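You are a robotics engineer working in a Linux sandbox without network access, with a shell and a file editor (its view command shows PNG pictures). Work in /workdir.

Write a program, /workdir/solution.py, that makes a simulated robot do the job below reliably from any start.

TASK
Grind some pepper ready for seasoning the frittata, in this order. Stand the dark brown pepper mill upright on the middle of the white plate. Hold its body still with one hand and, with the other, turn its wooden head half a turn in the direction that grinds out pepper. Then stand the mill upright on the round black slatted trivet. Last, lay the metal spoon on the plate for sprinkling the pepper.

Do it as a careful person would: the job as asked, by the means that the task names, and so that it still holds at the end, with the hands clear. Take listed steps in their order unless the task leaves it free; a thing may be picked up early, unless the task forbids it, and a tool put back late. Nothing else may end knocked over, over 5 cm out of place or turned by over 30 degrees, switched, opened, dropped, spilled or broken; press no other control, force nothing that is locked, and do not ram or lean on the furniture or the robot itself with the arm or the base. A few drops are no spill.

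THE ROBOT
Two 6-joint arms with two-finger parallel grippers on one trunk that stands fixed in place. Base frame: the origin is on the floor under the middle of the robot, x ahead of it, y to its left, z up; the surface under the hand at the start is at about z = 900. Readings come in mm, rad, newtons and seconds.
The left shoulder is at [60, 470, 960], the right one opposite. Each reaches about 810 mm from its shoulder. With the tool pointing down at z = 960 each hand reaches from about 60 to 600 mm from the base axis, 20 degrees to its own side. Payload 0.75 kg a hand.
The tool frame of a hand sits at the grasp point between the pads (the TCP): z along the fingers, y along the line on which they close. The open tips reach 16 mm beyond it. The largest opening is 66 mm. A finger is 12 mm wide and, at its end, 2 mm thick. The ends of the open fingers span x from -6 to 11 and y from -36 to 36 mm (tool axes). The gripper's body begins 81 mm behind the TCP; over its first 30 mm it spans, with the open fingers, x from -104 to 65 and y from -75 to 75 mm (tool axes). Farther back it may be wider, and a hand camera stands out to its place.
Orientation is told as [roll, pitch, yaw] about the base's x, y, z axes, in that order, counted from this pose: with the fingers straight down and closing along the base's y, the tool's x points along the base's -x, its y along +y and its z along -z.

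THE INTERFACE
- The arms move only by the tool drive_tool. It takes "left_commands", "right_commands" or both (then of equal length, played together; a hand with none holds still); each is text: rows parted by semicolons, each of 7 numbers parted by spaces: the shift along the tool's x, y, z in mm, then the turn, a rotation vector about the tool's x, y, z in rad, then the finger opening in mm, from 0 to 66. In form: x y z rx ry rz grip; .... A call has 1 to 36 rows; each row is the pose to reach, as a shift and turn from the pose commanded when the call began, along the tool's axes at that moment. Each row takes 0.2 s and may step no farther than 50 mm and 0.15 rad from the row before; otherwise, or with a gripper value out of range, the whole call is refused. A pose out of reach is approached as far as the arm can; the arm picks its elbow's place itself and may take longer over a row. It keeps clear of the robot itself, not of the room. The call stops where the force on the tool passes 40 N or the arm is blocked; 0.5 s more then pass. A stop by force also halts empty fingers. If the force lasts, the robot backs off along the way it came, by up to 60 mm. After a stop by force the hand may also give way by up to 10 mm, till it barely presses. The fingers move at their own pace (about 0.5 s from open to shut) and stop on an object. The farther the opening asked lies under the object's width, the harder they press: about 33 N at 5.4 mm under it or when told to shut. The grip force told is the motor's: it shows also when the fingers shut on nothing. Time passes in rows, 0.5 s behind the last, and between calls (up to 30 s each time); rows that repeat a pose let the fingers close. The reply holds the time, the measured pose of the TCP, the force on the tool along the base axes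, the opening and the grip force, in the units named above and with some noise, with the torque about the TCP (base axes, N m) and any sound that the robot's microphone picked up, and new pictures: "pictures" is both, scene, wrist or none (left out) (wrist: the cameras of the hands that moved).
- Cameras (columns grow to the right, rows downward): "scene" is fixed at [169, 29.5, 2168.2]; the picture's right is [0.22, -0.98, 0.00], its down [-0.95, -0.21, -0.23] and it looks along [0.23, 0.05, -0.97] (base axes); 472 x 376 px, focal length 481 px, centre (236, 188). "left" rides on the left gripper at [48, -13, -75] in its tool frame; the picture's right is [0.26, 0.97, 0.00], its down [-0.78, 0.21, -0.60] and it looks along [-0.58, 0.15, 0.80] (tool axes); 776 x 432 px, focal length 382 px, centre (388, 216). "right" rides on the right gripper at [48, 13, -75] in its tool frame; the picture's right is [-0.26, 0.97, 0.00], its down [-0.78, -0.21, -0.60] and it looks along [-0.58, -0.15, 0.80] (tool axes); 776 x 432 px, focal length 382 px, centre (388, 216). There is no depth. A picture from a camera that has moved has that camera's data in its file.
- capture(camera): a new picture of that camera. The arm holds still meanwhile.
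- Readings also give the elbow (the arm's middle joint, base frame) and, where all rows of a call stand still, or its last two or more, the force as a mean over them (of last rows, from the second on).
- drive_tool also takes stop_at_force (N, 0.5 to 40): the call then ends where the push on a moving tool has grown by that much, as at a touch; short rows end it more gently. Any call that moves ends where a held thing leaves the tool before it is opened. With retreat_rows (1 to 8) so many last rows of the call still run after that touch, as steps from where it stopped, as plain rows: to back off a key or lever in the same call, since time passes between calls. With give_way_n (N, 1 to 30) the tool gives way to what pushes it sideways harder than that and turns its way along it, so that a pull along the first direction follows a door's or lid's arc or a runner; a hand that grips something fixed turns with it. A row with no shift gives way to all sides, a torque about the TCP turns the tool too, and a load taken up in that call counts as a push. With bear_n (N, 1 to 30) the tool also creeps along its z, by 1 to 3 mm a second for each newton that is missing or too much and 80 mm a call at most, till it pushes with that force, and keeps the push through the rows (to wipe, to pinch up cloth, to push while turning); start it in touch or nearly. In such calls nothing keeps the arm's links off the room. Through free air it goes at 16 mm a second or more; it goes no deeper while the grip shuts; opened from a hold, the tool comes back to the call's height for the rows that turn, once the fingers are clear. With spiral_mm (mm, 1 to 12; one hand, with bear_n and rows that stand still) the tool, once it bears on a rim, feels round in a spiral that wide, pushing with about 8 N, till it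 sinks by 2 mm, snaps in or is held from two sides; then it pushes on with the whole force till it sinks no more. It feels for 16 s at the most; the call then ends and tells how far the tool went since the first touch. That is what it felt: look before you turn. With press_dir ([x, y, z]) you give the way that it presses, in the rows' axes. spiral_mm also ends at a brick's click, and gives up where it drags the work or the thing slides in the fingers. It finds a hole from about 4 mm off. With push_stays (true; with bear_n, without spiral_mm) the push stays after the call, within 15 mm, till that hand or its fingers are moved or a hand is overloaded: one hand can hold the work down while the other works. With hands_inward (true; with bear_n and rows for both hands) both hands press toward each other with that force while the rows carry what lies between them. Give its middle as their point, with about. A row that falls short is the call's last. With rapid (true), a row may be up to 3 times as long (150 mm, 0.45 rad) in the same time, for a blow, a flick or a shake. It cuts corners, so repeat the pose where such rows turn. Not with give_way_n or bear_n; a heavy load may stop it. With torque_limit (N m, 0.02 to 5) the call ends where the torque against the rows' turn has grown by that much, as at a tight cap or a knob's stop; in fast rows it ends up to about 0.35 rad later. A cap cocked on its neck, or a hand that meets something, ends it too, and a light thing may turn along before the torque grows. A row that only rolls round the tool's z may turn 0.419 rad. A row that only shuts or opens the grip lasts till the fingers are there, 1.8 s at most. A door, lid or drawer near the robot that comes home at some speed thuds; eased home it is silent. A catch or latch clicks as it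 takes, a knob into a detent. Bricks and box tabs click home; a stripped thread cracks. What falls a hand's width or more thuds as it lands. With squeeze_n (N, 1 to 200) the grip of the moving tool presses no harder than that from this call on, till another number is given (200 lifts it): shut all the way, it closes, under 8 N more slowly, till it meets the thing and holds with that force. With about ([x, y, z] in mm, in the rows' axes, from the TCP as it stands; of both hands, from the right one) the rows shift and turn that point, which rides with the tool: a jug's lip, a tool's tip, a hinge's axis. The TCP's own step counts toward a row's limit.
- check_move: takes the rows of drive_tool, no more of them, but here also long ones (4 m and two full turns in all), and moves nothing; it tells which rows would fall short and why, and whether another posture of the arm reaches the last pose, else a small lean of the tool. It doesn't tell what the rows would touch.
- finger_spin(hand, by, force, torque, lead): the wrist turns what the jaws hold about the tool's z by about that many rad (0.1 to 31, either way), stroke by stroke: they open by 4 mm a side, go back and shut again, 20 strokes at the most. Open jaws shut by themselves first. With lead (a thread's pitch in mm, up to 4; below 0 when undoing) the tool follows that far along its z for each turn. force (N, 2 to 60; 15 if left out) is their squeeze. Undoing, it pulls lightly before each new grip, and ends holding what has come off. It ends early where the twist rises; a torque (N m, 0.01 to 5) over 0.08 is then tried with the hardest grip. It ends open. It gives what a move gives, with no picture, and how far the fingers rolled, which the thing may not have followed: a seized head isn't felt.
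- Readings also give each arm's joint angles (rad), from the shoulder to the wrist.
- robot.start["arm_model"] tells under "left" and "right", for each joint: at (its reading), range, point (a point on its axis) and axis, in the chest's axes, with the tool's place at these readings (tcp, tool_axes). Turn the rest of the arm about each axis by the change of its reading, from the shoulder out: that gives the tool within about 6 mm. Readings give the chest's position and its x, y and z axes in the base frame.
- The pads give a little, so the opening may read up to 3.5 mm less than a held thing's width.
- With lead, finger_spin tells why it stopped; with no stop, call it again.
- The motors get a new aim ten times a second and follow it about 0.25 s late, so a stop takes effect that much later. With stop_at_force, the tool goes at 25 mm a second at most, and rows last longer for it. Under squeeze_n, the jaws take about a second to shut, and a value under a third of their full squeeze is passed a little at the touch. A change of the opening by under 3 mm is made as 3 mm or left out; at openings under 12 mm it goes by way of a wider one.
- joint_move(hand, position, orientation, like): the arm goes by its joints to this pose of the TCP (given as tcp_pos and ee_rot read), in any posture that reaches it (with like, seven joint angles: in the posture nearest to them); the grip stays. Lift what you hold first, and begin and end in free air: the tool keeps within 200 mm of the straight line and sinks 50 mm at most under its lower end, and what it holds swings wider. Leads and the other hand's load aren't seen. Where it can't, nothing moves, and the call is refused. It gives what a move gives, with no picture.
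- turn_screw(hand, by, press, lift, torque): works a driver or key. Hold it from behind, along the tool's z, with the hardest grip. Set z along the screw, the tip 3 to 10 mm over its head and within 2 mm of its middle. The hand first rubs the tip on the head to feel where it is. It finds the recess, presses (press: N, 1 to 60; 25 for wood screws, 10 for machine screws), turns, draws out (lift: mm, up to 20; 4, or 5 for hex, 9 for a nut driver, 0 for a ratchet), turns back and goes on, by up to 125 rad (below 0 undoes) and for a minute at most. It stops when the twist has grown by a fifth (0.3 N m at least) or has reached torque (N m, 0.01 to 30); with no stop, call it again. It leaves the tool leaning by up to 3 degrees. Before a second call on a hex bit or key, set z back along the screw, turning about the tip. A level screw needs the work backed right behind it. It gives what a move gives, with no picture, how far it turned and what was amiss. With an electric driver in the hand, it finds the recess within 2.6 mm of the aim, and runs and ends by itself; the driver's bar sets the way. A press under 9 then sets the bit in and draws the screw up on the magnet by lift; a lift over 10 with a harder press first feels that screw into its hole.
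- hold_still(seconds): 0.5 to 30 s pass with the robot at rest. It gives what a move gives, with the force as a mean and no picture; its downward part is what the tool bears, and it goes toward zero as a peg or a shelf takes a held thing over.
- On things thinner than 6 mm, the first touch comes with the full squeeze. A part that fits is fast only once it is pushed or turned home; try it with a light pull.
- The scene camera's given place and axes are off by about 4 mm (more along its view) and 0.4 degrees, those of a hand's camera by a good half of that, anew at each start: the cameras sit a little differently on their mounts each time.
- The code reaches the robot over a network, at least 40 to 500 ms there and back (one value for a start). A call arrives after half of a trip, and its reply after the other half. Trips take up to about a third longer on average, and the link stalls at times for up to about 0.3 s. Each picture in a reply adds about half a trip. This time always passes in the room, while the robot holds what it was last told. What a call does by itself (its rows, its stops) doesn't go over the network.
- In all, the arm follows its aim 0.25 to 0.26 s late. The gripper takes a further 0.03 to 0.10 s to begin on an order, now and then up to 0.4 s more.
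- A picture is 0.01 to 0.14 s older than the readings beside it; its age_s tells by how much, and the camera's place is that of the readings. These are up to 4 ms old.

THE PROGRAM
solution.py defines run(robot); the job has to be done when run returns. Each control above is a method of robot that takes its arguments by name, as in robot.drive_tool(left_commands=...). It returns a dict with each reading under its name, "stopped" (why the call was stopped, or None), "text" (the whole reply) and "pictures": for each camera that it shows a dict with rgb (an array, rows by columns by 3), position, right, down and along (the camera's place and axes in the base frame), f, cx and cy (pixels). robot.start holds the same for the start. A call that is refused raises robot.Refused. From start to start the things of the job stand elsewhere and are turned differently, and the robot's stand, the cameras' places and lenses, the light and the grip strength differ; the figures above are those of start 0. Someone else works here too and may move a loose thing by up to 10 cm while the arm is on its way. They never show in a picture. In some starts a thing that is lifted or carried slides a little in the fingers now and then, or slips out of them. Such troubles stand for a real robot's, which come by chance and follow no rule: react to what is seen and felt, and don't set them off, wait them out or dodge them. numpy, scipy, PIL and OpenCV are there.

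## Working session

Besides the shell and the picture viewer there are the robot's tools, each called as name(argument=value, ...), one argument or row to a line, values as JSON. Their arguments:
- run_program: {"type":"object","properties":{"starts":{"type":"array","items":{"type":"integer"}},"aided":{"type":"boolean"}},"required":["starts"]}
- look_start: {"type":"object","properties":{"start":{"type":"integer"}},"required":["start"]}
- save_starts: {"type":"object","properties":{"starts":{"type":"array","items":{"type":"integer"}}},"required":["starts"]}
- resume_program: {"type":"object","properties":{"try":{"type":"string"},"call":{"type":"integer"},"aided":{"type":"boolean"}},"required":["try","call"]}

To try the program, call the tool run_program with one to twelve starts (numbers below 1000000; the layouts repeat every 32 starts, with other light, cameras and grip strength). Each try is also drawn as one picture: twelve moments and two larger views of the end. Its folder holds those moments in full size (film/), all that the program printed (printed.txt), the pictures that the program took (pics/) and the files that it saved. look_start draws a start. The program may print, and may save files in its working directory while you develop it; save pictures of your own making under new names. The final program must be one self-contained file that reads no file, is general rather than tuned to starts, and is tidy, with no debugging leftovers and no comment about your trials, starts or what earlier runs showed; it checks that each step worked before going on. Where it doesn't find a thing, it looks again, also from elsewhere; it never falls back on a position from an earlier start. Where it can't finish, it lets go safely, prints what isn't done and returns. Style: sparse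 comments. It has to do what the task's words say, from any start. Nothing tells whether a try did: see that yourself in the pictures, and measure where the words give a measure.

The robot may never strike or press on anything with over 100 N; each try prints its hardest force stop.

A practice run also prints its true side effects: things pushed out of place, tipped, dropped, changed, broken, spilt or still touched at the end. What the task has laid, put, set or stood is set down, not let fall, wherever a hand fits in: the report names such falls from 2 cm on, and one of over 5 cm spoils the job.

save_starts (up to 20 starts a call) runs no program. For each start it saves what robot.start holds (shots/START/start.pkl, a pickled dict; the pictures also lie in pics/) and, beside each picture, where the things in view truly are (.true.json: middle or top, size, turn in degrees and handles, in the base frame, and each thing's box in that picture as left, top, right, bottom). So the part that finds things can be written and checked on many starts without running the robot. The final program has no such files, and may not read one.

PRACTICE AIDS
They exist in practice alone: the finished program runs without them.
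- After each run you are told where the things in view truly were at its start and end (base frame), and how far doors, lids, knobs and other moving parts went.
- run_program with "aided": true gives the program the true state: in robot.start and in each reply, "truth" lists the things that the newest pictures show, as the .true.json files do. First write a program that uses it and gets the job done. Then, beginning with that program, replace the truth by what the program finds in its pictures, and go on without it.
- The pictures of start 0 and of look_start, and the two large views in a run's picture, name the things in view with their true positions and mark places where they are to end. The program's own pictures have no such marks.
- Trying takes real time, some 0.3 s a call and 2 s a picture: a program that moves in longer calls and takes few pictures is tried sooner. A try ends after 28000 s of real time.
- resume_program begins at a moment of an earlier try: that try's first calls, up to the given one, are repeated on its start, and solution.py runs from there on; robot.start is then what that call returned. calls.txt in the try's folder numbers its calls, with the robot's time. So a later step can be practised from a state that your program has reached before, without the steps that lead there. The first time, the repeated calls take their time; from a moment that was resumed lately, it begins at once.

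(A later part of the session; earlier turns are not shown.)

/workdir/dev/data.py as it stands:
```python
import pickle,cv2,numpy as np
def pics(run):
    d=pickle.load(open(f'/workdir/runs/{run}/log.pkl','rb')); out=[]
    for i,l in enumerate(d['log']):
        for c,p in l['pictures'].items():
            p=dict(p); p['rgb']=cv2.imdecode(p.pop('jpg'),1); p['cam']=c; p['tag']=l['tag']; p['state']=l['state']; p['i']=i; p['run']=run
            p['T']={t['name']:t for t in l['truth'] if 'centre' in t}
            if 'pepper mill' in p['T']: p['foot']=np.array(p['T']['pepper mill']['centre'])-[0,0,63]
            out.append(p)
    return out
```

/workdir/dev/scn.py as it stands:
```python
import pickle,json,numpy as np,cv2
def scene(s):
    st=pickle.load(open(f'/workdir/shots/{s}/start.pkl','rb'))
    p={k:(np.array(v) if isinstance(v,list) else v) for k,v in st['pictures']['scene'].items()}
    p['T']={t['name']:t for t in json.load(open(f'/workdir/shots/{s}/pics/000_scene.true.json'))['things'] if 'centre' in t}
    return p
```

```bash
cd /workdir && cat src/f_hands.py src/g_job.py
```

```text
# ---------------------------------------------------------------- handling the mill

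WAIST, HEAD = 80.0, 154.0


def level_gap(a, b):
    return np.linalg.norm((a - b)[:2])


def waist_grasp(lean):
    """The mill in the tool's axes when it is held at its waist with this lean."""
    axis = -np.array([np.sin(lean), 0, np.cos(lean)])
    return Mill(-WAIST * axis, axis)


def side_pose(arm, grasp, mill):
    """The tool pose, in the arm's own plane, at which a mill held like grasp comes to be at mill."""
    p = mill.foot + WAIST * mill.axis
    for _ in range(3):
        yaw = arm.bearing(p)
        ahead, aside, up = turn([0, 0, -yaw]) @ mill.axis
        x, y, z = grasp.axis
        swing = np.arcsin(np.clip(aside / np.hypot(x, y), -1, 1))
        lean = np.arctan2(np.hypot(x, y) * np.cos(swing), -z) - np.arctan2(ahead, up)
        R = aim(yaw, lean, wrap(np.pi - swing - np.arctan2(y, x)))
        p = mill.foot - R @ grasp.foot
    return p, R


def head_pose(arm, holder, mill, lean, twist, back=0.0):
    """The tool pose on the mill's head, turned clockwise about the mill's axis by twist.

    The fingers stand beside the holding hand rather than over it, as far as the lean allows.
    """
    p = mill.foot + HEAD * mill.axis
    most = np.arcsin(rad(12) / max(lean, rad(12)))
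    roll = np.clip(wrap(arm.bearing(p) - holder.bearing(p) - np.pi), -most, most)
    R = turn(-twist * mill.axis) @ turn(np.cross(UP, mill.axis)) @ aim(arm.bearing(p), lean, roll)
    return p - back * R[:, 2], R


def sight_mill(arm, guess, slack=4, sway=rad(1.5)):
    """The mill as the hand's camera places it, which is what the fingers have to go by."""
    picture, best = arm.look(), Mill(None)
    for factor in (1, 2, 0.5):
        mill = see_mill(picture, guess.foot, guess.axis, slack * factor, sway * np.sqrt(factor))
        best = max(best, mill, key=lambda fit: fit.score)
        if best.score > 0.55:
            break
    if best.score < (0.45 if slack > 8 else 0.3):
        raise Failed("the mill is not where it was")
    return best


def survey_mill(arm, guess, lean):
    """Look at the whole standing mill from a little way off."""
    yaw = arm.bearing(guess.foot)
    lean = min(lean, arm.steepest(guess.foot - 150 * heading(yaw)))
    drop = rad(54) - lean
    arm.move(guess.foot + 120 * UP - 150 * (np.cos(drop) * heading(yaw) - np.sin(drop) * UP), aim(yaw, lean))
    mill = sight_mill(arm, guess, 14, rad(3.5))
    if not upright(mill):
        raise Failed("the mill is not standing")
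    return mill


def close_in(arm, thing, pose_at, leeway, sight=sight_mill):
    """Go to a pose that depends on a thing's place, and correct it by sight."""
    for _ in range(3):
        arm.move(*pose_at(thing), step=12)
        thing = sight(arm, thing)
        p, R = pose_at(thing)
        miss = abs((p - arm.p) @ R) / leeway
        if miss.max() < 1 and np.linalg.norm(rotvec(R.T @ arm.R)) < rad(3):
            break
    if miss.max() > 2.5:
        raise Failed("the hand could not be lined up")
    return thing


def take_waist(arm, mill, pose_at):
    mill = close_in(arm, mill, lambda mill: pose_at(mill, 55), [8, 4, 10])
    mill = close_in(arm, mill, lambda mill: pose_at(mill, 0), [4, 2.5, 4])
    arm.grip()
    arm.relax()
    if not 30 < arm.width < 48:
        raise Failed("the fingers did not close on the mill's waist")
    return mill


def grasp_standing(arm, guess, lean):
    """Take the standing mill from the side; gives the mill as it stood."""
    def pose_at(mill, back):
        p, R = side_pose(arm, waist_grasp(lean), mill)
        p = p - back * R[:, 2]
        excess = max(0.0, lean - arm.steepest(p)) if back else 0.0
        return p, turn(excess * R[:, 1]) @ R

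    return take_waist(arm, survey_mill(arm, guess, rad(55)), pose_at)


def lying_pose(mill, lean, tilt, back):
    """The tool pose over the fallen mill's waist from which it can be swung upright to this lean."""
    R = turn(tilt * mill.axis) @ aim(np.arctan2(mill.axis[1], mill.axis[0]), lean - np.arccos(mill.axis[2]))
    return mill.foot + WAIST * mill.axis - (16 * abs(tilt) + back) * R[:, 2], R


def plan_lying(arm, mill):
    """The least strain at which the arm can take the fallen mill, with its lean and tilt."""
    return min((max(*arm.strain(*lying_pose(mill, lean, tilt, 20)), 0.98) + 0.03 * (abs(tilt) + lean), lean, tilt)
               for lean in rad([68, 73, 78]) for tilt in rad([0, -9, 9, -18, 18]))


def grasp_lying(arm, mill, lean, tilt):
    """Take the fallen mill from above; gives the mill as it lay."""
    p, R = lying_pose(mill, lean, tilt, 120)
    arm.move(p + 40 * UP, R)
    arm.move(p - 50 * mill.axis, R)
    return take_waist(arm, sight_mill(arm, mill, 14, rad(6)), lambda mill, back: lying_pose(mill, lean, tilt, back))


def feel_grasp(arm, grasp):
    """How the mill sits in the hand now."""
    if arm.width < 20:
        raise Failed("the mill slipped out of the hand")
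    mill = sight_mill(arm, Mill(arm.p + arm.R @ grasp.foot, arm.R @ grasp.axis), 5, rad(4))
    return Mill((mill.foot - arm.p) @ arm.R, mill.axis @ arm.R, mill.score)


def twist_head(arm, mill, stroke):
    """Grip the head and turn it clockwise about the mill's axis; gives how far the hand went."""
    arm.grip()
    arm.relax()
    if not 44 < arm.width < 57:
        raise Failed("the fingers did not close on the mill's head")
    p, R = arm.p, arm.R
    head = mill.foot + HEAD * mill.axis
    head = head + R[:, 1] * ((p - head) @ R[:, 1])
    swings = [turn(-angle * mill.axis) for angle in np.linspace(0, stroke, 16)[1:]]
    arm.follow([(head + S @ (p - head), S @ R) for S in swings], learn=False)
    turned = -rotvec(arm.R @ R.T) @ mill.axis
    arm.relax()
    arm.release()
    return turned


# ---------------------------------------------------------------- handling the spoon

SPOON_BALANCE, SPOON_SQUEEZE = -4.0, 14

# Half a turn of the hand or none, its lean along the spoon, how far from the spoon's middle it grips,
# and how far over the ground its tips close: tips that scrape along it may roll the handle onto its edge.
Pinch = namedtuple("Pinch", "flip lean along over", defaults=(0.0,))


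def outside_rim(spoon, plate, shape):
    """How far a shape on the spoon, given by places along it and half widths, stays outside the plate."""
    along, across, _ = turn([0, 0, -spoon.yaw]) @ (plate - spoon.place)
    return min(np.hypot(u - along, v - abs(across)) for u, v in shape) - PLATE_RADIUS


def finger_room(spoon, plate, along):
    return outside_rim(spoon, plate, [(along - 18, 26), (along, 26), (along + 18, 26)])


def lies_over(picture, spoon, plate):
    """Whether the spoon shows against the plate where the two overlap."""
    axis = np.r_[spoon.place[:2], PLATE_RIM] + np.arange(-88, 89, 2)[:, None] * heading(spoon.yaw)
    axis = axis[np.linalg.norm(axis - plate, axis=1) < PLATE_RADIUS - 14]
    if len(axis) < 3:
        return False
    light = log_colour(picture, 0.5).mean(-1)
    white = np.median(sample(light, project(picture, plate + [[110 * heading(a) for a in np.arange(0, 6.28, 0.1)]])))
    strip = axis[:, None] + np.arange(-8, 9, 2)[:, None] * heading(spoon.yaw + np.pi / 2)
    return np.median(sample(light, project(picture, strip)).min(1)) < white - 0.2


def sight_spoon(arm, guess, slack=3):
    picture, best = arm.look(), Seen(None, 0.0)
    starts = [(guess, slack, rad(2.5)), (guess, max(slack, 6), rad([8, 8, 2.5]))]
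    if slack > 8:
        rough = see_spoon(picture, guess.place[2], guess.place, 45, guess.yaw + rad(np.arange(-12, 13, 2)), 1.5)
        starts = [(start._replace(pitch=a, cover=guess.cover), slack, rad([3, 3, 4]))
                  for a in rad([0, -12, 12]) for start in (rough, guess)]
    for start in starts:
        best = max(best, fit_spoon(picture, *start), key=lambda fit: fit.score)
        if best.score > 0.72:
            break
    if best.score < (0.5 if slack > 8 else 0.4):
        raise Failed("the spoon is not where it was")
    return best


def spoon_pose(spoon, pinch, above=0.0):
    """The tool pose with the finger tips on either side of the handle."""
    R = aim(spoon.yaw + pinch.flip, pinch.lean)
    return spoon.place + pinch.along * heading(spoon.yaw) + (2 + above) * UP - 7 * R[:, 2], R


def grasp_spoon(arm, spoon, pinch, ground):
    """Take the spoon, lining the hand up well clear of the height ground."""
    def hover(spoon):
        p, R = spoon_pose(spoon, pinch, 18)
        return np.r_[p[:2], max(p[2], ground + 27)], R

    p, R = hover(spoon)
    arm.move(np.r_[spoon.place[:2], p[2] + 28] - (100 if pinch.flip else 40) * heading(spoon.yaw + pinch.flip), R)
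    spoon = sight_spoon(arm, spoon, 6)
    arm.opening = 32.0
    p, R = hover(close_in(arm, spoon, hover, [6, 2.5, 8], sight_spoon))
    if not arm.lower(55):
        raise Failed("the fingers did not get down to the spoon")
    if pinch.over:
        arm.move(np.r_[p[:2], arm.p[2] + pinch.over], R)
    arm.grip(SPOON_SQUEEZE)
    if not 1.5 < arm.width < 16:
        raise Failed("the fingers did not close on the spoon's handle")


# ---------------------------------------------------------------- the job

class Job:
    def __init__(self, robot):
        self.robot = robot
        self.arms = Arm(robot, "left"), Arm(robot, "right")
        self.places, self.empty, self.before = {}, [], None
        self.scene = Camera(robot, "scene").look
        self.turned = 0.0

    def views(self, first):
        """Views of the counter: the scene camera's, the same with the arms swung aside, then the hands'."""
        yield [first]
        self.clear()
        for arm in self.arms:
            arm.swing(rad(70))
        pictures = [self.scene()]
        for arm in self.arms:
            arm.swing(0)
        yield pictures
        pictures = []
        for arm in self.arms:
            for angle in rad([-45, 0]):
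                arm.swing(angle)
                pictures.append(arm.look())
        yield pictures

    def find(self, name, picture):
        see, least = {"plate": (see_plate, 0.35), "trivet": (see_trivet, 0.35), "spoon": (self.spot_spoon, 0.4),
                      "mill": (lambda picture: spot_mill(picture, lambda p: self.support(picture, p)), 0.32)}[name]
        for pictures in self.views(picture):
            fits = [fit for fit in map(see, pictures)
                    if fit.score > least and sum(level_gap(fit[0], p) < 5 for p in self.empty) < 2]
            if fits:
                found = max(fits, key=lambda fit: fit.score)
                self.places[name] = found[0]
                return found
        raise Failed(f"the {name} was not found")

    def spot_spoon(self, picture):
        """The spoon on the plate, on the counter, or wherever it has got to since it was first seen."""
        plate = self.places["plate"]
        fits = [see_spoon(picture, PLATE_WELL + 14, plate, 70), see_spoon(picture, COUNTER + SPOON_MIDDLE)]
        if self.before:
            if level_gap(picture["position"], self.before["position"]) < 1:
                moved = see_spoon(picture, COUNTER + 17, before=self.before)
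                fits.append(moved._replace(score=0.15 + 0.85 * moved.score))
            first = self.places["free"]
            fits = [fit for fit in fits if fit.score > 0
                    and level_gap(first, fit.place) + level_gap(fit.place, plate) < level_gap(first, plate) + 280]
        return max(fits, key=lambda fit: fit.score, default=Seen(None, 0.0))

    def support(self, picture, p):
        """Height of what a thing at p rests on."""
        for name, radius, height in (("plate", 130, PLATE_WELL), ("trivet", 85, TRIVET_TOP)):
            if name in self.places and level_gap(p, self.places[name]) < radius:
                return height
        ring = np.array([[np.r_[p[:2], BOARD_TOP] + 55 * heading(a) for a in np.arange(0, 6.28, 0.1)]])
        colour = sample(log_colour(picture, 1), project(picture, ring))[0]
        wood = (colour[:, 1] - colour[:, 2] > 0.25) & (colour[:, 0] - colour[:, 1] < 0.34)
        return BOARD_TOP if wood.mean() > 0.2 else COUNTER

    def arm_for(self, mill, goal):
        """The arm that is best placed to bring the mill to the goal, with the other one out of its way."""
        def effort(arm):
            if not upright(mill):
                return plan_lying(arm, mill)
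            return arm.distance(mill.foot) > REACH, max(arm.distance(mill.foot), arm.distance(goal))

        arm, other = sorted(self.arms, key=effort)
        other.park()
        return arm

    def stand_mill(self, name):
        """Stand the mill on the middle of the plate or the trivet, unless it is there."""
        for leeway in {"plate": (14, 14, 22, 32), "trivet": (25, 25, 35, 45)}[name]:
            picture = self.scene()
            goal = self.find(name, picture).place
            mill = self.find("mill", picture)
            if upright(mill) and level_gap(mill.foot, goal) < leeway:
                return
            arm = self.arm_for(mill, goal)
            self.carry_mill(arm, mill, name if arm.distance(goal) < REACH else "plate")
        raise Failed(f"the mill would not stand on the {name}")

    def carry_mill(self, arm, mill, name):
        see, height = {"plate": (see_plate, PLATE_WELL), "trivet": (see_trivet, TRIVET_TOP)}[name]
        goal = self.places[name]
        foot = np.r_[goal[:2], PLATE_RIM + 30]
        lifted = np.r_[mill.foot[:2] + 30 * unit(goal - mill.foot)[:2], max(mill.foot[2] + 30, foot[2])]
        if upright(mill):
            lean = arm.lean_for(lambda a: [(p + WAIST * UP, aim(arm.bearing(p), a)) for p in (mill.foot, lifted, foot)],
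                                rad(62), rad(76))
            seen = grasp_standing(arm, mill, lean)
        else:
            _, lean, tilt = plan_lying(arm, mill)
            seen = grasp_lying(arm, mill, lean, tilt)
        error, plumb = seen.foot - mill.foot, unit(UP + seen.axis - mill.axis) if upright(mill) else UP
        grasp = feel_grasp(arm, waist_grasp(lean))

        # The arm's own errors turn with it about its shoulder.
        def pose(foot):
            swing = turn([0, 0, arm.bearing(foot) - arm.bearing(mill.foot)])
            return side_pose(arm, grasp, Mill(foot + swing @ error, swing @ plumb))

        arm.laden = True
        arm.move(arm.p + 14 * UP, arm.R, step=5)
        if upright(mill):
            arm.move(*pose(lifted), step=10)
        else:
            arm.move(np.r_[arm.p[:2], foot[2] + WAIST + 20], arm.R, step=15)
            p, R = pose(foot + 20 * UP)
            arm.move((p + arm.p) / 2, aim(arm.bearing((p + arm.p) / 2), rad(20)), step=15)
            arm.move(p, R, step=10)
        grasp = feel_grasp(arm, grasp)
        for _ in range(4):
            arm.move(*pose(foot), step=18)
            grasp = feel_grasp(arm, grasp)
            picture = self.scene()
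            seen = see(picture, goal, 130)
            if seen.score > 0.2:
                goal = self.places[name] = seen.place
            hanging = see_mill(picture, foot, UP, np.array([12, 12, 0]), rad(2))
            miss = goal - foot - ramp(hanging.score, 0.35, 0.7) * (hanging.foot - foot)
            foot[:2] += miss[:2]
            if np.linalg.norm(miss[:2]) < 15:
                break
        arm.move(*pose(np.r_[foot[:2], height + 14]), step=8)
        if not arm.lower(45):
            raise Failed(f"the mill did not come to rest on the {name}")
        arm.release()
        arm.withdraw()
        survey_mill(arm, Mill(np.r_[goal[:2], height]), rad(40))

    def grind(self):
        self.stand_mill("plate")
        foot = self.places["mill"]
        turner, holder = sorted(self.arms, key=lambda arm: arm.distance(foot))
        survey = survey_mill(turner, Mill(foot), rad(20))
        grasp_standing(holder, Mill(foot), rad(78))
        mill = sight_mill(turner, survey, 5, rad(2))
        swing = HALF_TURN / 6
        lean = turner.lean_for(lambda a: [head_pose(turner, holder, mill, a, twist, 35) for twist in (-swing, swing)],
                               0, rad(35))

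        def pose(mill, twist, back=0.0):
            return head_pose(turner, holder, mill, lean, twist, back)

        # The fingers pass on either side of the nut, and only then turn round it.
        turner.move(pose(mill, 0, 48)[0], aim(turner.bearing(foot), lean))
        mill = close_in(turner, mill, lambda mill: pose(mill, -swing, 45), [4, 3, 10])
        for _ in range(6):
            left = HALF_TURN - self.turned
            stroke = left / np.ceil(left / (2.2 * swing))
            mill = close_in(turner, mill, lambda mill: pose(mill, -stroke / 2), [2.5, 2, 3])
            self.turned += twist_head(turner, mill, stroke)
            if HALF_TURN - self.turned < rad(5):
                return self.clear()
            turner.follow([pose(mill, twist) for twist in np.linspace(stroke, 0, 10) - stroke / 2])
        raise Failed("the head did not go round")

    def lay_spoon(self):
        """Lay the spoon on the plate, unless it is there."""
        arm = self.arms[1]
        for _ in range(4):
            self.clear()
            picture = self.scene()
            plate = self.find("plate", picture).place
            spoon = self.find("spoon", picture)
            if level_gap(spoon.place, plate) < 45:
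                return
            if not self.before:
                self.before, self.places["free"] = picture, spoon.place
            room = min(outside_rim(spoon, plate, SPOON_SHAPE[:, :2]), finger_room(spoon, plate, SPOON_BALANCE))
            tucked = room < 10 and not lies_over(picture, spoon, plate)
            flip = np.pi * (np.cos(spoon.yaw - arm.bearing(spoon.place)) < 0)
            arm.move(spoon.place - 95 * heading(spoon.yaw + flip) + 120 * UP, aim(spoon.yaw + flip, rad(10)))
            self.empty.append(spoon.place)
            seen = sight_spoon(arm, spoon._replace(cover=plate - spoon.place) if tucked else spoon, 10)
            self.empty.pop()
            (self.free_spoon if tucked else self.carry_spoon)(arm, spoon, seen, flip, plate)
        raise Failed("the spoon would not lie on the plate")

    def free_spoon(self, arm, spoon, seen, flip, plate):
        """Slide the spoon out from under the plate's rim, toward where it first lay."""
        along = max((SPOON_BALANCE, 8, 20, -30, -50, -70), key=lambda u: min(finger_room(spoon, plate, u), 4))
        grasp_spoon(arm, seen, Pinch(flip, rad(10), along, 3 * (along > -30)), PLATE_RIM)
        way = (self.places["free"] - spoon.place + 20 * unit(spoon.place - plate)) * [1, 1, 0]
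        arm.move(arm.p + 70 * unit(way) + 2 * UP, arm.R, step=8)
        arm.release(32.0)

    def carry_spoon(self, arm, spoon, seen, flip, plate):
        error = np.clip(seen.place - spoon.place, [-25, -25, -4], [25, 25, 10])

        # A spoon that lies across the plate's rim is taken by its free end, and hangs lower.
        beyond = level_gap(spoon.place, plate) - PLATE_RADIUS
        along, rise = (-28.0, 66) if abs(beyond) < 35 else (SPOON_BALANCE, 44)

        def over(plate, lean, height):
            yaw = arm.bearing(plate)
            place = np.r_[plate[:2], COUNTER + SPOON_MIDDLE + height]
            place += turn([0, 0, yaw - arm.bearing(spoon.place)]) @ error
            p, R = spoon_pose(Seen(place, yaw + flip), Pinch(flip, lean, along))
            return p - heading(yaw) * np.clip(700 * (arm.stretch(p, R) - STRETCH - 0.01), 0, 22), R

        lean = arm.lean_for(lambda a: [over(plate, a, rise)], rad(10), rad(45))
        grasp_spoon(arm, seen, Pinch(flip, lean, along, 3 * (beyond > 35)), PLATE_RIM if beyond < 45 else COUNTER)
        arm.laden, width = True, arm.width
        arm.move(arm.p + 44 * UP, arm.R, step=10)
        if arm.width < 0.6 * width:
            raise Failed("the spoon turned or slipped in the fingers")
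        arm.move(*over(plate, lean, rise), step=18)
        again = see_plate(self.scene(), plate, 130)
        arm.move(*over(again.place if again.score > 0.2 else plate, lean, 32), step=10)
        if not arm.lower(50):
            raise Failed("the spoon did not come to rest on the plate")
        arm.release(32.0)

    def clear(self):
        """Set down what the hands hold and take them out of the way, the upper one first."""
        for arm in sorted(self.arms, key=lambda arm: -arm.p[2]):
            if arm.laden:
                arm.relax()
                if arm.width > 1:
                    arm.lower(120)
            if arm.opening == 0:
                arm.release()
            if not arm.parked():
                arm.withdraw()
                arm.opening = OPEN
                arm.park()

    def attempt(self, step, tries=5):
        for _ in range(tries):
            try:
                step()
                return True
            except (Failed, ValueError, self.robot.Refused) as why:
                print(f"Setback: {why}.")
                if step != self.clear:
                    self.attempt(self.clear, 3)
        return False


def run(robot):
    job = Job(robot)
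    steps = [("grinding pepper over the plate", job.grind),
             ("standing the mill on the trivet", lambda: job.stand_mill("trivet")),
             ("laying the spoon on the plate", job.lay_spoon),
             ("checking that the mill still stands on the trivet", lambda: job.stand_mill("trivet")),
             ("taking the hands away", job.clear)]
    while steps and job.attempt(steps[0][1]):
        steps.pop(0)
    print("Not done: " + "; ".join(name for name, _ in steps) + "." if steps else "Done.")
```

```bash
cd /workdir && cat src/c_pictures.py src/d_flat.py src/e_mill.py
```

```text
# ---------------------------------------------------------------- pictures

def camera_axes(picture):
    return np.array([picture["right"], picture["down"], picture["along"]])


def project(picture, points):
    c = (points - picture["position"]) @ camera_axes(picture).T
    return c[..., :2] / np.maximum(c[..., 2:], 1.0) * picture["f"] + [picture["cx"] - 0.5, picture["cy"] - 0.5]


def sample(image, pixels):
    flat = pixels.reshape(-1, pixels.shape[-2], 2).astype(np.float32)
    out = cv2.remap(image, flat[..., 0], flat[..., 1], cv2.INTER_LINEAR, borderMode=cv2.BORDER_REPLICATE)
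    return out.reshape(pixels.shape[:-1] + image.shape[2:])


def in_view(picture, pixels, margin=2):
    rows, columns = picture["rgb"].shape[:2]
    return ((pixels > margin) & (pixels < [columns - 1 - margin, rows - 1 - margin])).all(-1)


def log_colour(picture, blur):
    colour = np.log(cv2.GaussianBlur(picture["rgb"].astype(np.float32), (0, 0), blur) + 12)
    return colour - np.float32(picture.get("cast", 0))


def peak(a, b, c):
    """Offset of a parabola's top from the middle one of three samples."""
    return np.clip((a - c) / np.minimum(2 * (a - 2 * b + c), -1e-9), -1, 1)


def ramp(value, low, high):
    return np.clip((value - low) / (high - low), 0, 1)


def resample(rows, steps, spacing):
    """Rows at an even spacing along a curve, given the lengths of the steps between them."""
    length = np.r_[0, np.cumsum(steps)]
    return np.array([np.interp(np.arange(0, length[-1], spacing), length, column) for column in rows.T]).T


def edges_along(colour, pixels, direction, width):
    """Offsets along lines through the pixels, and how much of a sharp edge crosses there."""
    offsets = np.arange(-int(2 * width) - 4, int(2 * width) + 5) / 2
    lines = pixels[:, None] + offsets[:, None] * direction[:, None]
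    beside = (direction[:, ::-1] * [1, -1])[:, None]
    profile = sum(sample(colour, lines + k * beside) for k in (-1.5, 0, 1.5)) / 3
    slope = profile[:, 2:] - profile[:, :-2]
    light = slope.mean(-1, keepdims=True)
    change = np.linalg.norm(2.5 * slope - 1.5 * light, axis=-1)
    top = (change[:, 1:-1] >= change[:, :-2]) & (change[:, 1:-1] > change[:, 2:])
    return offsets[2:-2], top * ramp(change[:, 1:-1], 0.03, 0.2)


def agree(jacobian, offsets, strength, prior, strayed, random):
    """The change of pose that puts most lines on an edge, and the share of lines that agree."""
    count, rows = len(strength), np.arange(len(strength))
    blur = 0.7 + 0.05 * offsets[-1]
    support = ndimage.gaussian_filter1d(strength, 2 * blur, axis=1, mode="constant") * 5 * blur
    support = np.pad(np.minimum(support, 1), ((0, 0), (1, 1)))
    odds = np.cumsum(strength ** 2 + 1e-6, axis=1)
    chosen = random.integers(count, size=(1000, 7))
    drawn = (odds[chosen] < random.random((1000, 7, 1)) * odds[chosen, -1:]).sum(-1)
    a, b = jacobian[chosen].transpose(0, 2, 1), offsets[drawn][..., None]
    trials = np.linalg.solve(a @ jacobian[chosen] + np.diag(prior), a @ b - (prior * strayed)[:, None])[..., 0]
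    trials = np.r_[trials, np.zeros((1, len(prior)))]
    index = np.clip(np.round(2 * (trials @ jacobian.T - offsets[0])).astype(int) + 1, 0, len(offsets) + 1)
    x = trials[(support[rows, index].mean(1) - 0.01 * (trials + strayed) ** 2 @ prior).argmax()]
    for _ in range(8):
        pull = strength * np.exp(-0.5 * ((offsets - (jacobian @ x)[:, None]) / (1.3 * blur)) ** 2)
        weight, miss = pull.max(1), offsets[pull.argmax(1)]
        x = np.linalg.solve(jacobian.T @ (jacobian * weight[:, None]) + np.diag(5 * prior),
                            jacobian.T @ (weight * miss) - 5 * prior * strayed)
    return x, weight.mean()


def fit_outline(picture, outline, likeness, guess, middle, slack, sway):
    """Shift and turn an outline onto the picture's edges; gives its middle, its turn and a score."""
    colour = log_colour(picture, 0.7)
    zoom = picture["f"] / np.linalg.norm(guess - picture["position"])
    prior = 1 / np.r_[slack * np.ones(3) + 0.01, sway * np.ones(3) + 1e-4] ** 2
    random = np.random.default_rng(0)
    R = np.eye(3)
    for width in np.array([1, 0.6, 0.3, 0.1, 0.1]) * min(3 * np.max(slack), 18) * zoom + 3:
        points, normals = outline(middle, R)
        pixels = project(picture, points)
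        shown = in_view(picture, pixels, 3)
        if shown.sum() < 20:
            return middle, R, 0.0
        points, normals, pixels = points[shown], normals[shown], pixels[shown]
        direction = unit(normals @ camera_axes(picture)[:2].T)
        gain = ((project(picture, points + normals) - pixels) * direction).sum(1)
        offsets, strength = edges_along(colour, pixels, direction, width)
        strength *= 1 - 0.6 * sample(likeness, pixels[:, None] + (offsets[:, None] + 3) * direction[:, None])
        jacobian = np.c_[normals, np.cross(points - middle, normals)] * gain[:, None]
        x, score = agree(jacobian, offsets, strength, prior, np.r_[middle - guess, rotvec(R)], random)
        middle, R = middle + x[:3], turn(x[3:]) @ R
    return middle, R, score


# ---------------------------------------------------------------- flat things

# For a spoon that reaches under the plate, cover leads from its middle to the plate's.
Seen = namedtuple("Seen", "place yaw score pitch cover", defaults=(0.0, 0.0, np.inf))


class TopView:
    """A picture redrawn as seen from straight above, on a level plane."""

    def __init__(self, picture, height, near=None, radius=0.0, step=2.5):
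        low, high = WORKTOP if near is None else (near[:2] - radius, near[:2] + radius)
        x, y = np.meshgrid(*(np.arange(a - 150, b + 150, step) for a, b in zip(low, high)), indexing="ij")
        self.step = step
        self.points = np.stack([x, y, np.full_like(x, height)], -1)
        self.allowed = (x >= low[0]) & (x <= high[0]) & (y >= low[1]) & (y <= high[1])
        pixels = project(picture, self.points)
        self.shown = in_view(picture, pixels, 0)
        self.colour = sample(log_colour(picture, 0.4), pixels)

    def blur(self, image, mm):
        return cv2.GaussianBlur(image, (0, 0), mm / self.step)

    def match(self, feature, template, reach, yaws):
        """Best place and yaw of a template that is given as a function of (along, across)."""
        n = int(reach / self.step)
        x, y = np.mgrid[-n:n + 1, -n:n + 1] * self.step
        feature = (feature * self.shown).astype(np.float32)
        best = Seen(None, 0.0, -np.inf)
        for yaw in yaws:
            kernel = template(x * np.cos(yaw) + y * np.sin(yaw), y * np.cos(yaw) - x * np.sin(yaw))
            score = cv2.filter2D(feature, -1, kernel.astype(np.float32), borderType=cv2.BORDER_CONSTANT)
            at = np.unravel_index(np.where(self.allowed, score, -9).argmax(), score.shape)
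            if score[at] > best.score:
                i, j = at
                shift = [peak(*score[i - 1:i + 2, j]), peak(*score[i, j - 1:j + 2]), 0]
                best = Seen(self.points[at] + self.step * np.array(shift), yaw, float(score[at]))
        return best


class Camera:
    """Takes pictures, balanced so that the counter has the same hue in all of them."""

    def __init__(self, robot, name):
        self.robot, self.name = robot, name
        view = TopView(robot.start["pictures"][name], COUNTER, step=5)
        hues = -np.diff(view.blur(view.colour, 8)[view.allowed & view.shown & (view.points[..., 0] < 450)])
        red, yellow = np.clip(np.median(hues[hues[:, 0] >= np.median(hues[:, 0])], axis=0) - COUNTER_HUE, -0.15, 0.15)
        self.cast = np.array([red, 0, -yellow])

    def look(self):
        return dict(self.robot.capture(camera=self.name)["pictures"][self.name], cast=self.cast)


def share(mask):
    return mask / mask.sum()


def see_plate(picture, near=None, radius=0.0):
    view = TopView(picture, PLATE_RIM, near, radius)
    light = view.colour.mean(-1)
    edge = np.clip((view.blur(light, 2) - view.blur(light, 8)) / 0.15, -1, 1)

    def rim(u, v):
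        r = np.hypot(u, v) - PLATE_RADIUS
        kernel = -r * np.exp(-0.5 * (r / 4) ** 2)
        return kernel / abs(kernel).sum()

    return view.match(edge, rim, 146, [0.0])


def see_trivet(picture, near=None, radius=0.0):
    view = TopView(picture, TRIVET_TOP, near, radius)
    blue = 1.5 * view.colour[..., 2] - 0.5 * view.colour[..., 0]
    bars = np.clip((view.blur(blue, 1.5) - view.blur(blue, 7)) / 0.08, -1, 1)

    def slats(u, v):
        r = np.hypot(u, v)
        kernel = np.where(r < 76, np.cos(2 * np.pi * v / 20.4), 1.5 * np.cos(2 * np.pi * (r - 86) / 20) * (r < 96))
        return kernel / abs(kernel).sum()

    return view.match(bars, slats, 98, rad(np.arange(0, 180, 5)))


SPOON_MIDDLE = 10.0

# Along the spoon from its middle toward its bowl: half its width, and its height as it lies.
SPOON_SHAPE = np.array([
    (-94.5, 0, 2.5), (-93.5, 3, 2.5), (-90, 5.3, 2.2), (-78, 5.9, 1.7), (-55, 5.5, 3), (-26, 4.6, 8), (-3, 3.8, 12),
    (15, 3.1, 15.5), (24, 3, 16.3), (32, 3.8, 14.5), (35, 7.5, 13.5), (40, 12.5, 13), (48, 17.2, 12.8),
    (55, 19.2, 12.6), (62, 19.5, 12.5), (72, 18, 12.4), (81, 15, 12.2), (89, 10.5, 12), (93.5, 5, 12), (94.5, 0, 12)])


def spoon_shape(u, v, grow):
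    inside = (abs(u) < 94.5 + grow) & (abs(v) < np.interp(u, *SPOON_SHAPE.T[:2]) + grow)
    bowl = np.hypot((u - 63) / (31 + grow), v / (19.5 + grow)) < 1
    return bowl, inside & ~bowl


def see_spoon(picture, height, near=None, radius=0.0, yaws=rad(np.arange(0, 360, 4)), step=2.5, before=None):
    """The spoon's middle and its yaw from handle to bowl; with before, only where the view has changed."""
    view = TopView(picture, height, near, radius, step)
    ground = cv2.medianBlur((view.colour * 45).astype(np.uint8), int(30 / step) * 2 + 1) / np.float32(45)
    odd = view.blur(view.colour - view.blur(ground, 3), 1.2)
    odd = np.dstack([odd.mean(-1), odd[..., 0] - odd[..., 1]])
    front = view.allowed & view.shown & (view.points[..., 0] < view.points[view.allowed, 0].mean() + 30)
    if not front.any():
        return Seen(near, yaws[0], 0.0)
    grain = np.maximum(1.5 * np.median(abs(odd[front]), axis=0), [0.03, 0.012])
    unlike = np.clip((np.linalg.norm(odd / grain, axis=-1) - 1.8) / 3, 0, 1)
    if before:
        change = view.blur(view.colour - TopView(before, height, near, radius, step).colour, 1.2)
        unlike = np.minimum(unlike, ramp(np.linalg.norm(change - np.median(change[front], axis=0), axis=-1), 0.1, 0.25))
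    elif near is None:
        tint = ground - np.median(ground[front], axis=0)
        unlike[(abs(tint[..., 0] - tint[..., 2]) > 0.2) | (abs(tint.mean(-1)) > 0.7)] = 1

    def spoon(u, v):
        bowl, handle = spoon_shape(u, v, 0.7)
        inner, outer = (np.logical_or(*spoon_shape(u, v, grow)) for grow in (5, 15))
        flank = outer & ~inner
        return (share(bowl) + share(handle)) / 2 - 0.8 * (share(flank & (u > 25)) + share(flank & (u <= 25)))

    return view.match(unlike, spoon, 112, yaws)


def fit_spoon(picture, spoon, slack, sway):
    """Fit the spoon's outline in space, which also tells how far down it lies."""
    ring = np.r_[SPOON_SHAPE, SPOON_SHAPE[-2::-1] * [1, -1, 1]] - [0, 0, SPOON_MIDDLE]
    ring = resample(ring, np.linalg.norm(np.diff(ring, axis=0), axis=1) * np.where(ring[1:, 0] > 30, 2, 1), 2.65)
    lie = turn([0, 0, spoon.yaw]) @ turn([0, -spoon.pitch, 0])
    ring = ring @ lie.T
    bare = np.linalg.norm(ring - spoon.cover, axis=1) > PLATE_RADIUS

    def outline(middle, R):
        points = middle + ring @ R.T
        return points[bare], unit(np.cross(np.gradient(points, axis=0), points - picture["position"]))[bare]

    colour = log_colour(picture, 1.2)
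    points, normals = outline(spoon.place, np.eye(3))
    around = sample(colour, project(picture, points + 25 * normals)[None])[0]
    ground = cv2.medianBlur((colour * 45).astype(np.uint8), 151) / 45
    odd = colour - np.array([np.broadcast_to(np.median(around, axis=0), ground.shape), ground])
    shiny = ramp(np.hypot(odd.mean(-1) / 0.5, (odd[..., 0] - odd[..., 1]) / 0.15).min(0), 0.7, 1.4).astype(np.float32)
    middle, R, score = fit_outline(picture, outline, shiny, spoon.place, spoon.place, slack, sway)
    x, y, z = R @ lie[:, 0]
    return Seen(middle, np.arctan2(y, x), float(score), np.arcsin(z), spoon.cover)


# ---------------------------------------------------------------- the mill

Mill = namedtuple("Mill", "foot axis score", defaults=(UP, 0.0))

# Height over the foot and radius.
MILL_SHAPE = np.array([
    (0, 0), (0, 27), (2, 28.4), (17, 28.5), (19.5, 27.7), (21.5, 28), (27.5, 27), (29.5, 26), (38.5, 23.7),
    (50.5, 21.7), (63.5, 20.1), (80.5, 19.7), (97.5, 21.1), (109.5, 23.4), (118.5, 25.8), (121.5, 26), (124.5, 24),
    (126, 22.8), (127, 23.2), (129.5, 21.8), (132.5, 19.8), (136, 19.3), (141.5, 23), (148.5, 25.8), (156.5, 26.8),
    (163.5, 25.6), (169.5, 22), (174, 17), (176.5, 12), (177.8, 5), (180, 5), (180.5, 7), (183.5, 7.9), (187.5, 6.5),
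    (190, 3.5), (190, 0)])


def upright(mill):
    return mill.axis[2] > np.cos(rad(25))


def mill_surface(shape):
    """Rings of the mill's surface: height, radius and the slope of the normal."""
    rings = resample(shape, np.linalg.norm(np.diff(shape, axis=0), axis=1), 0.1)
    h, r = ndimage.gaussian_filter1d(rings, 10, axis=0, mode="nearest").T
    return h, r, np.arctan2(-np.gradient(r), np.gradient(h))


MILL_RINGS = mill_surface(MILL_SHAPE)


def mill_outline(picture, foot, axis, count):
    """Points of the mill's outline as the camera sees it, their normals and heights on the mill."""
    h, r, slope = MILL_RINGS
    eye = picture["position"] - foot
    eye_h = eye @ axis
    eye_r = np.linalg.norm(eye - eye_h * axis)
    toward = (eye - eye_h * axis) / eye_r
    angle = np.arccos(np.clip((r - np.tan(slope) * (eye_h - h)) / eye_r, -1, 1))
    rings = resample(np.c_[h, r, slope, angle], np.hypot(0.1, r[1:] * np.diff(angle)), 1.3)
    h, r, slope, angle = rings[np.sin(rings[:, 3]) > 1e-3].T
    cos, sin = np.cos(angle), np.sin(angle)
    levels = np.arange(0.5, 190, 1.5)
    t = (levels - eye_h) / (h - eye_h + 1e-6)[:, None]
    miss = np.hypot(eye_r + t * (r * cos - eye_r)[:, None], t * (r * sin)[:, None])
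    ok = ((miss > np.interp(levels, *MILL_RINGS[:2]) - 0.15) | (t < 0)).all(1)
    h, r, slope, cos, sin = (np.tile(v[ok], 2)[:, None] for v in (h, r, slope, cos, sin))
    sin[len(sin) // 2:] *= -1
    outward = cos * toward + sin * np.cross(axis, toward)
    points = foot + h * axis + r * outward
    pixels = project(picture, points)
    spacing = 3 * np.linalg.norm(np.ptp(pixels, axis=0)) / count + 1e-6
    keep = np.unique(np.round(pixels / spacing), axis=0, return_index=True)[1]
    return points[keep], (np.cos(slope) * outward + np.sin(slope) * axis)[keep], h[keep, 0]


def brownness(colour):
    red, yellow = colour[..., 0] - colour[..., 1], colour[..., 1] - colour[..., 2]
    return ramp(red, 0.24, 0.36) * ramp(red, 0.74, 0.62) * ramp(yellow - 0.5 * red, -0.06, 0.04)


def shift_to_brown(picture, brown, foot, axis, reach):
    """Move a guess across the view to where it is brown inside and not outside."""
    points, _, heights = mill_outline(picture, foot, axis, 80)
    centres = foot + heights[:, None] * axis
    axes = camera_axes(picture)
    span = np.linspace(-reach, reach, 41)
    shifts = np.stack(np.meshgrid(span, span), -1).reshape(-1, 2) @ axes[:2]
    score = -0.1 * (shifts ** 2).sum(1) / reach ** 2
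    for out, weight in ((0.2, 0.5), (0.7, 0.5), (1.3, -0.7)):
        pixels = project(picture, centres + out * (points - centres) + shifts[:, None])
        score += weight * ((sample(brown, pixels) - 0.35) * in_view(picture, pixels)).mean(1)
    return foot + shifts[score.argmax()]


def see_mill(picture, foot, axis=UP, slack=10.0, sway=rad(3)):
    """Fit the mill's outline near a guess that is good to about slack and sway."""
    brown = brownness(log_colour(picture, 1.2))

    def outline(middle, R):
        return mill_outline(picture, middle - 100 * R @ axis, R @ axis, 200)[:2]

    def fit(start):
        middle, R, score = fit_outline(picture, outline, brown, foot + 100 * axis, start + 100 * axis, slack, sway)
        mill = Mill(middle - 100 * R @ axis, R @ axis, score)
        points, _, heights = mill_outline(picture, mill.foot, mill.axis, 80)
        inner = project(picture, (points + 2 * (mill.foot + heights[:, None] * mill.axis)) / 3)[None]
        shown = in_view(picture, inner)
        return mill._replace(score=float(score * np.sqrt((sample(brown, inner) * shown).sum() / max(shown.sum(), 1))))

    starts = [foot] + ([shift_to_brown(picture, brown, foot, axis, 3 * np.max(slack))] if np.max(slack) > 5 else [])
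    return max(map(fit, starts), key=lambda mill: mill.score)


def stands_out(picture, mill):
    """The share of the mill's outline that is redder inside than outside."""
    points, normals, _ = mill_outline(picture, mill.foot, mill.axis, 80)
    colour = log_colour(picture, 0.5)
    inner, outer = sample(colour[..., 0] - colour[..., 1], project(picture, points + [-6 * normals, 6 * normals]))
    return ramp(inner - outer, 0, 0.08).mean()


def spot_mill(picture, support):
    """Seek the mill anywhere, standing, leaning or lying; support tells the surface's height at a place."""
    view = TopView(picture, COUNTER + 100, step=4)
    brown = brownness(view.blur(view.colour, 2)) * view.shown
    blobs, eye = view.blur(brown, 14), picture["position"]
    best = Mill(None)
    for _ in range(4):
        at = np.unravel_index(blobs.argmax(), blobs.shape)
        if blobs[at] < 0.2:
            break
        near = np.linalg.norm(view.points - view.points[at], axis=-1) < 110
        spots = view.points[near & (blobs > 0.5 * blobs[at])]
        blobs[near] = 0
        ray = spots.mean(0) - eye
        middle = eye + ray * (COUNTER + 130 - eye[2]) / ray[2]
        ground = support(middle)
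        fits = [see_mill(picture, np.r_[middle[:2], ground], UP, np.array([12, 12, 5]), rad(0.5))]
        for axis in (unit(UP + 0.2 * heading(a)) for a in np.arange(4) * np.pi / 2):
            fits.append(see_mill(picture, np.r_[(middle - 120 * axis)[:2], ground + 5], axis, 5, rad(6)))
        middle = eye + ray * (ground + 28 - eye[2]) / ray[2]
        along = np.linalg.svd(spots - spots.mean(0), full_matrices=False)[2][0]
        for axis in (along, -along):
            fits.append(see_mill(picture, middle - 90 * axis, axis, np.array([12, 12, 8]), rad([5, 5, 8])))
        for mill, trust in zip(fits, [1.0] + 4 * [0.8] + 2 * [0.95]):
            score = trust * mill.score * stands_out(picture, mill)
            if score > best.score:
                best = mill._replace(score=float(score))
    return best
```

```bash
cd /workdir && cat dev/hook.py dev/lib.py dev/t_mid.py dev/ed.py; ls; ls tries 2>/dev/null | tail -20
```

```text
# ---- dev hooks
import pickle,traceback,builtins
np.set_printoptions(precision=1,suppress=True,linewidth=200)
LOG=[]; TXT=[]
def say(*a): TXT.append(f'[{len(LOG)}] '+' '.join(str(x) for x in a))
class Spy:
    def __init__(s,r): s._r=r; s.start=r.start; s.Refused=r.Refused; s.last={a:b for a,b in r.start.items() if a not in('pictures','truth')}; s.old=''
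    def __getattr__(s,n):
        f=getattr(s._r,n)
        def g(**k):
            try: r=f(**k)
            except s._r.Refused as e: say('REFUSED',n,e); raise
            if 'clock' in r: s.last={a:b for a,b in r.items() if a not in('pictures','truth')}
            tr=[t for t in r.get('truth',[]) if any(x in t['name'] for x in('pepper','plate','spoon','trivet'))] if r.get('pictures') else []
            LOG.append(dict(call=n,k=k,tag='',state=s.last,truth=tr,pictures={c:dict({a:b for a,b in p.items() if a!='rgb'},jpg=cv2.imencode('.png',p['rgb'])[1]) for c,p in (r.get('pictures') or {}).items()}))
            if r.get('stopped'): say('STOPPED',n,r['stopped'])
            for key in r:
                if 'reach' in key or 'sound' in key or 'heard' in key: say('NOTE',key,r[key])
            for t in tr:
                key=t['name']+('c' if 'centre' in t else '')
                v=str((t.get('centre'),t.get('tilt'),t.get('yaw'),t.get('now')))
                if 'centre' in t and OLD.get(key)!=v: OLD[key]=v; say('   TRUE',t['name'],t.get('centre'),*[f'{a} {t[a]}' for a in('tilt','yaw','now') if a in t])
            return r
        return g
OLD={}
def _wrap(name,fmt,owner=None):
    f=getattr(owner,name) if owner else globals()[name]
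    def g(*a,**k):
        r=f(*a,**k); t=fmt(r,*a,**k)
        if t: say(name,t)
        return r
    setattr(owner,name,g) if owner else globals().__setitem__(name,g)
_wrap('see_mill',lambda r,p,foot,axis=UP,slack=10,sway=0,*a,**k: f"{'scene' if p['rgb'].shape[1]<500 else 'wrist'} {r.score:.2f} foot {r.foot} d {r.foot-foot} axis {np.degrees(r.axis[:2])}" if r.score>.3 or p['rgb'].shape[1]>500 else '')
for n in('see_plate','see_trivet','see_spoon'): _wrap(n,lambda r,*a,**k:f'{r.score:.2f} {r.place} {np.degrees(r.yaw):.0f}')
_wrap('move',lambda r,s,p,R,*a,**k:f'{s.name} {p} err {s.p-p} {np.degrees(rotvec(s.R@R.T))} lean {np.degrees(np.arccos(-R[2,2])):.0f} st {s.stretch(p,R):.2f} w {s.width} F {s.force.round()}',Arm)
_wrap('lower',lambda r,s,*a,**k:f'{s.name} {r} {s.p} F {s.force.round()} z '+str([l['state'][s.name+'_tcp_pos'][2] for l in LOG[-10:]]),Arm)
_wrap('grip',lambda r,s,*a,**k:f'{s.name} {a} w {s.width} {s.p}',Arm)
_wrap('feel_grasp',lambda r,*a:f'waist {r.foot+WAIST*r.axis} lean {np.degrees(np.arctan2(-r.axis[0],-r.axis[2])):.1f} side {np.degrees(r.axis[1]):.1f}')
_wrap('fit_spoon',lambda r,p,g,*a:f'{r.score:.2f} {r.place} d {r.place-g.place} {np.degrees(r.yaw):.0f}')
_wrap('twist_head',lambda r,s,*a:f'{np.degrees(r):.1f} F {s.force.round()}')
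_wrap('grind',lambda r,s:f'turned {np.degrees(s.turned):.1f}',Job)
_init=Failed.__init__
def _fi(s,*a): _init(s,*a); say('FAILED',*a)
Failed.__init__=_fi
_run=run
def run(robot):
    robot=Spy(robot)
    try: _run(robot)
    except Exception: say(traceback.format_exc()); print(traceback.format_exc()[-600:])
    finally:
        open('trace.txt','w').write('\n'.join(TXT)+'\n')
        pickle.dump(dict(start={a:b for a,b in robot.start.items() if a!='pictures'},log=LOG),open('log.pkl','wb'))
import sys,glob,time; sys.path.insert(0,'/workdir/dev')
from scn import *
from data import *
exec(''.join(open(f).read() for f in sorted(glob.glob('/workdir/src/*.py'))))
np.set_printoptions(precision=1,suppress=True,linewidth=220)
def draw(p,m,col=(0,255,0),im=None):
    im=p['rgb'][...,::-1].copy() if im is None else im
    for q in project(p,mill_outline(p,m.foot,m.axis,200)[0]): cv2.circle(im,tuple(np.round(q).astype(int).tolist()),1,col,-1)
    return im
def tile(ims,cols,name,scale=1):
    ims=[cv2.resize(np.ascontiguousarray(i),None,fx=scale,fy=scale,interpolation=cv2.INTER_AREA) for i in ims]
    h,w=max(i.shape[0] for i in ims),max(i.shape[1] for i in ims)
    ims=[np.pad(i,((0,h-i.shape[0]),(0,w-i.shape[1]),(0,0))) for i in ims]
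    while len(ims)%cols: ims.append(ims[0]*0)
    cv2.imwrite(f'/workdir/view/{name}.png',np.vstack([np.hstack(ims[i:i+cols]) for i in range(0,len(ims),cols)]))
def draw_spoon(p,s,col=(0,255,0),im=None):
    im=p['rgb'][...,::-1].copy() if im is None else im
    ring=(np.r_[SPOON_SHAPE, SPOON_SHAPE[-2::-1] * [1, -1, 1]] - [0, 0, SPOON_MIDDLE])@turn([0,0,s.yaw]).T+s.place
    cv2.polylines(im,[np.round(project(p,ring)).astype(np.int32)],False,col,1)
    return im
import json,os
def loadf(f):
    p={k:(np.array(v) if isinstance(v,list) else v) for k,v in json.load(open(f[:-4]+'.json')).items()}; p['rgb']=cv2.imread(f)[...,::-1].copy(); return p
def crop(im,p,at,r=60,z=4):
    x,y=project(p,at).astype(int); im=np.pad(im,((r,r),(r,r),(0,0))); return cv2.resize(im[y:y+2*r,x:x+2*r],None,fx=z,fy=z,interpolation=cv2.INTER_CUBIC)
def pics(d,c=''): return sorted(glob.glob(f'/workdir/runs/{d}/pics/*{c}.png'),key=lambda f:int(os.path.basename(f).split('_')[0]))
import types
_casts={}
def cast_of(s,c):
    if (s,c) not in _casts:
        st=pickle.load(open(f'/workdir/shots/{s}/start.pkl','rb'))
        st['pictures']={n:{k:(np.array(v) if isinstance(v,list) else v) for k,v in p.items()} for n,p in st['pictures'].items()}
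        _casts[s,c]=Camera(types.SimpleNamespace(start=st),c).cast
    return _casts[s,c]
_loadf=loadf
def loadf(f):
    p=_loadf(f); s=f.split('_start')[1].split('/')[0]; c=f[:-4].split('_')[-1]
    if os.path.exists(f'/workdir/shots/{s}'): p['cast']=cast_of(s,c)
    return p
_scene=scene
def scene(s): return dict(_scene(s),cast=cast_of(s,'scene'))
exec(open('/workdir/dev/lib.py').read())
import json,os,multiprocessing as mp
def load(f):
    p={k:(np.array(v) if isinstance(v,list) else v) for k,v in json.load(open(f[:-4]+'.json')).items()}; p['rgb']=cv2.imread(f)[...,::-1].copy(); return p
def one(d):
    F=sorted(glob.glob(d+'/pics/*.png')); out=[]; last=None
    for f in F:
        if 'scene' not in f: continue
        p=load(f); pl=see_plate(p)
        if pl.score<.35: continue
        m=see_mill(p,np.r_[pl.place[:2],PLATE_WELL],UP,np.array([12,12,3]),rad(.5))
        if m.score*stands_out(p,m)>.45: out.append(f'{os.path.basename(f)[:3]}:{level_gap(m.foot,pl.place):.0f}mm'); last=f
        plate=pl.place
    hold=[f for f in F if 'scene' not in f and int(os.path.basename(f)[:3])<int(os.path.basename(last)[:3])][-1]
    best=None
    for f in F:
        if 'scene' in f or f<last: continue
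        p=load(f); c=project(p,np.r_[plate[:2],PLATE_WELL]); dist=np.linalg.norm(p['position']-plate)
        if (plate-p['position'])@p['along']>50 and in_view(p,c,45):
            x,y=c.astype(int); im=p['rgb'][y-45:y+45,x-45:x+45]; w=(im.min(-1)>150).mean()
            if w>.85 and (best is None or dist<best[0]): best=dist,im
    h=cv2.resize(cv2.imread(hold),None,fx=.5,fy=.5,interpolation=cv2.INTER_AREA)
    if best: h[-126:,:126]=cv2.resize(best[1][...,::-1],(126,126))
    cv2.putText(h,d[-3:],(5,20),0,.6,(0,255,0),2)
    return d[14:],out,h
R=mp.Pool(2).map(one,sorted(glob.glob(f'/workdir/runs/{sys.argv[1]}_*')))
for r in R: print(r[0],r[1])
tile([r[2] for r in R],4,'mid')
def sub(f,a,b):
    f='/workdir/'+f; s=open(f).read(); assert s.count(a)==1,(f,a,s.count(a)); open(f,'w').write(s.replace(a,b))
def between(f,a,b,new):
    f='/workdir/'+f; s=open(f).read(); i=s.index(a); j=s.index(b,i) if b else len(s); open(f,'w').write(s[:i]+new+s[j:])
dev
mk.sh
pics
runs
shots
solution.py
src
start0
view
```

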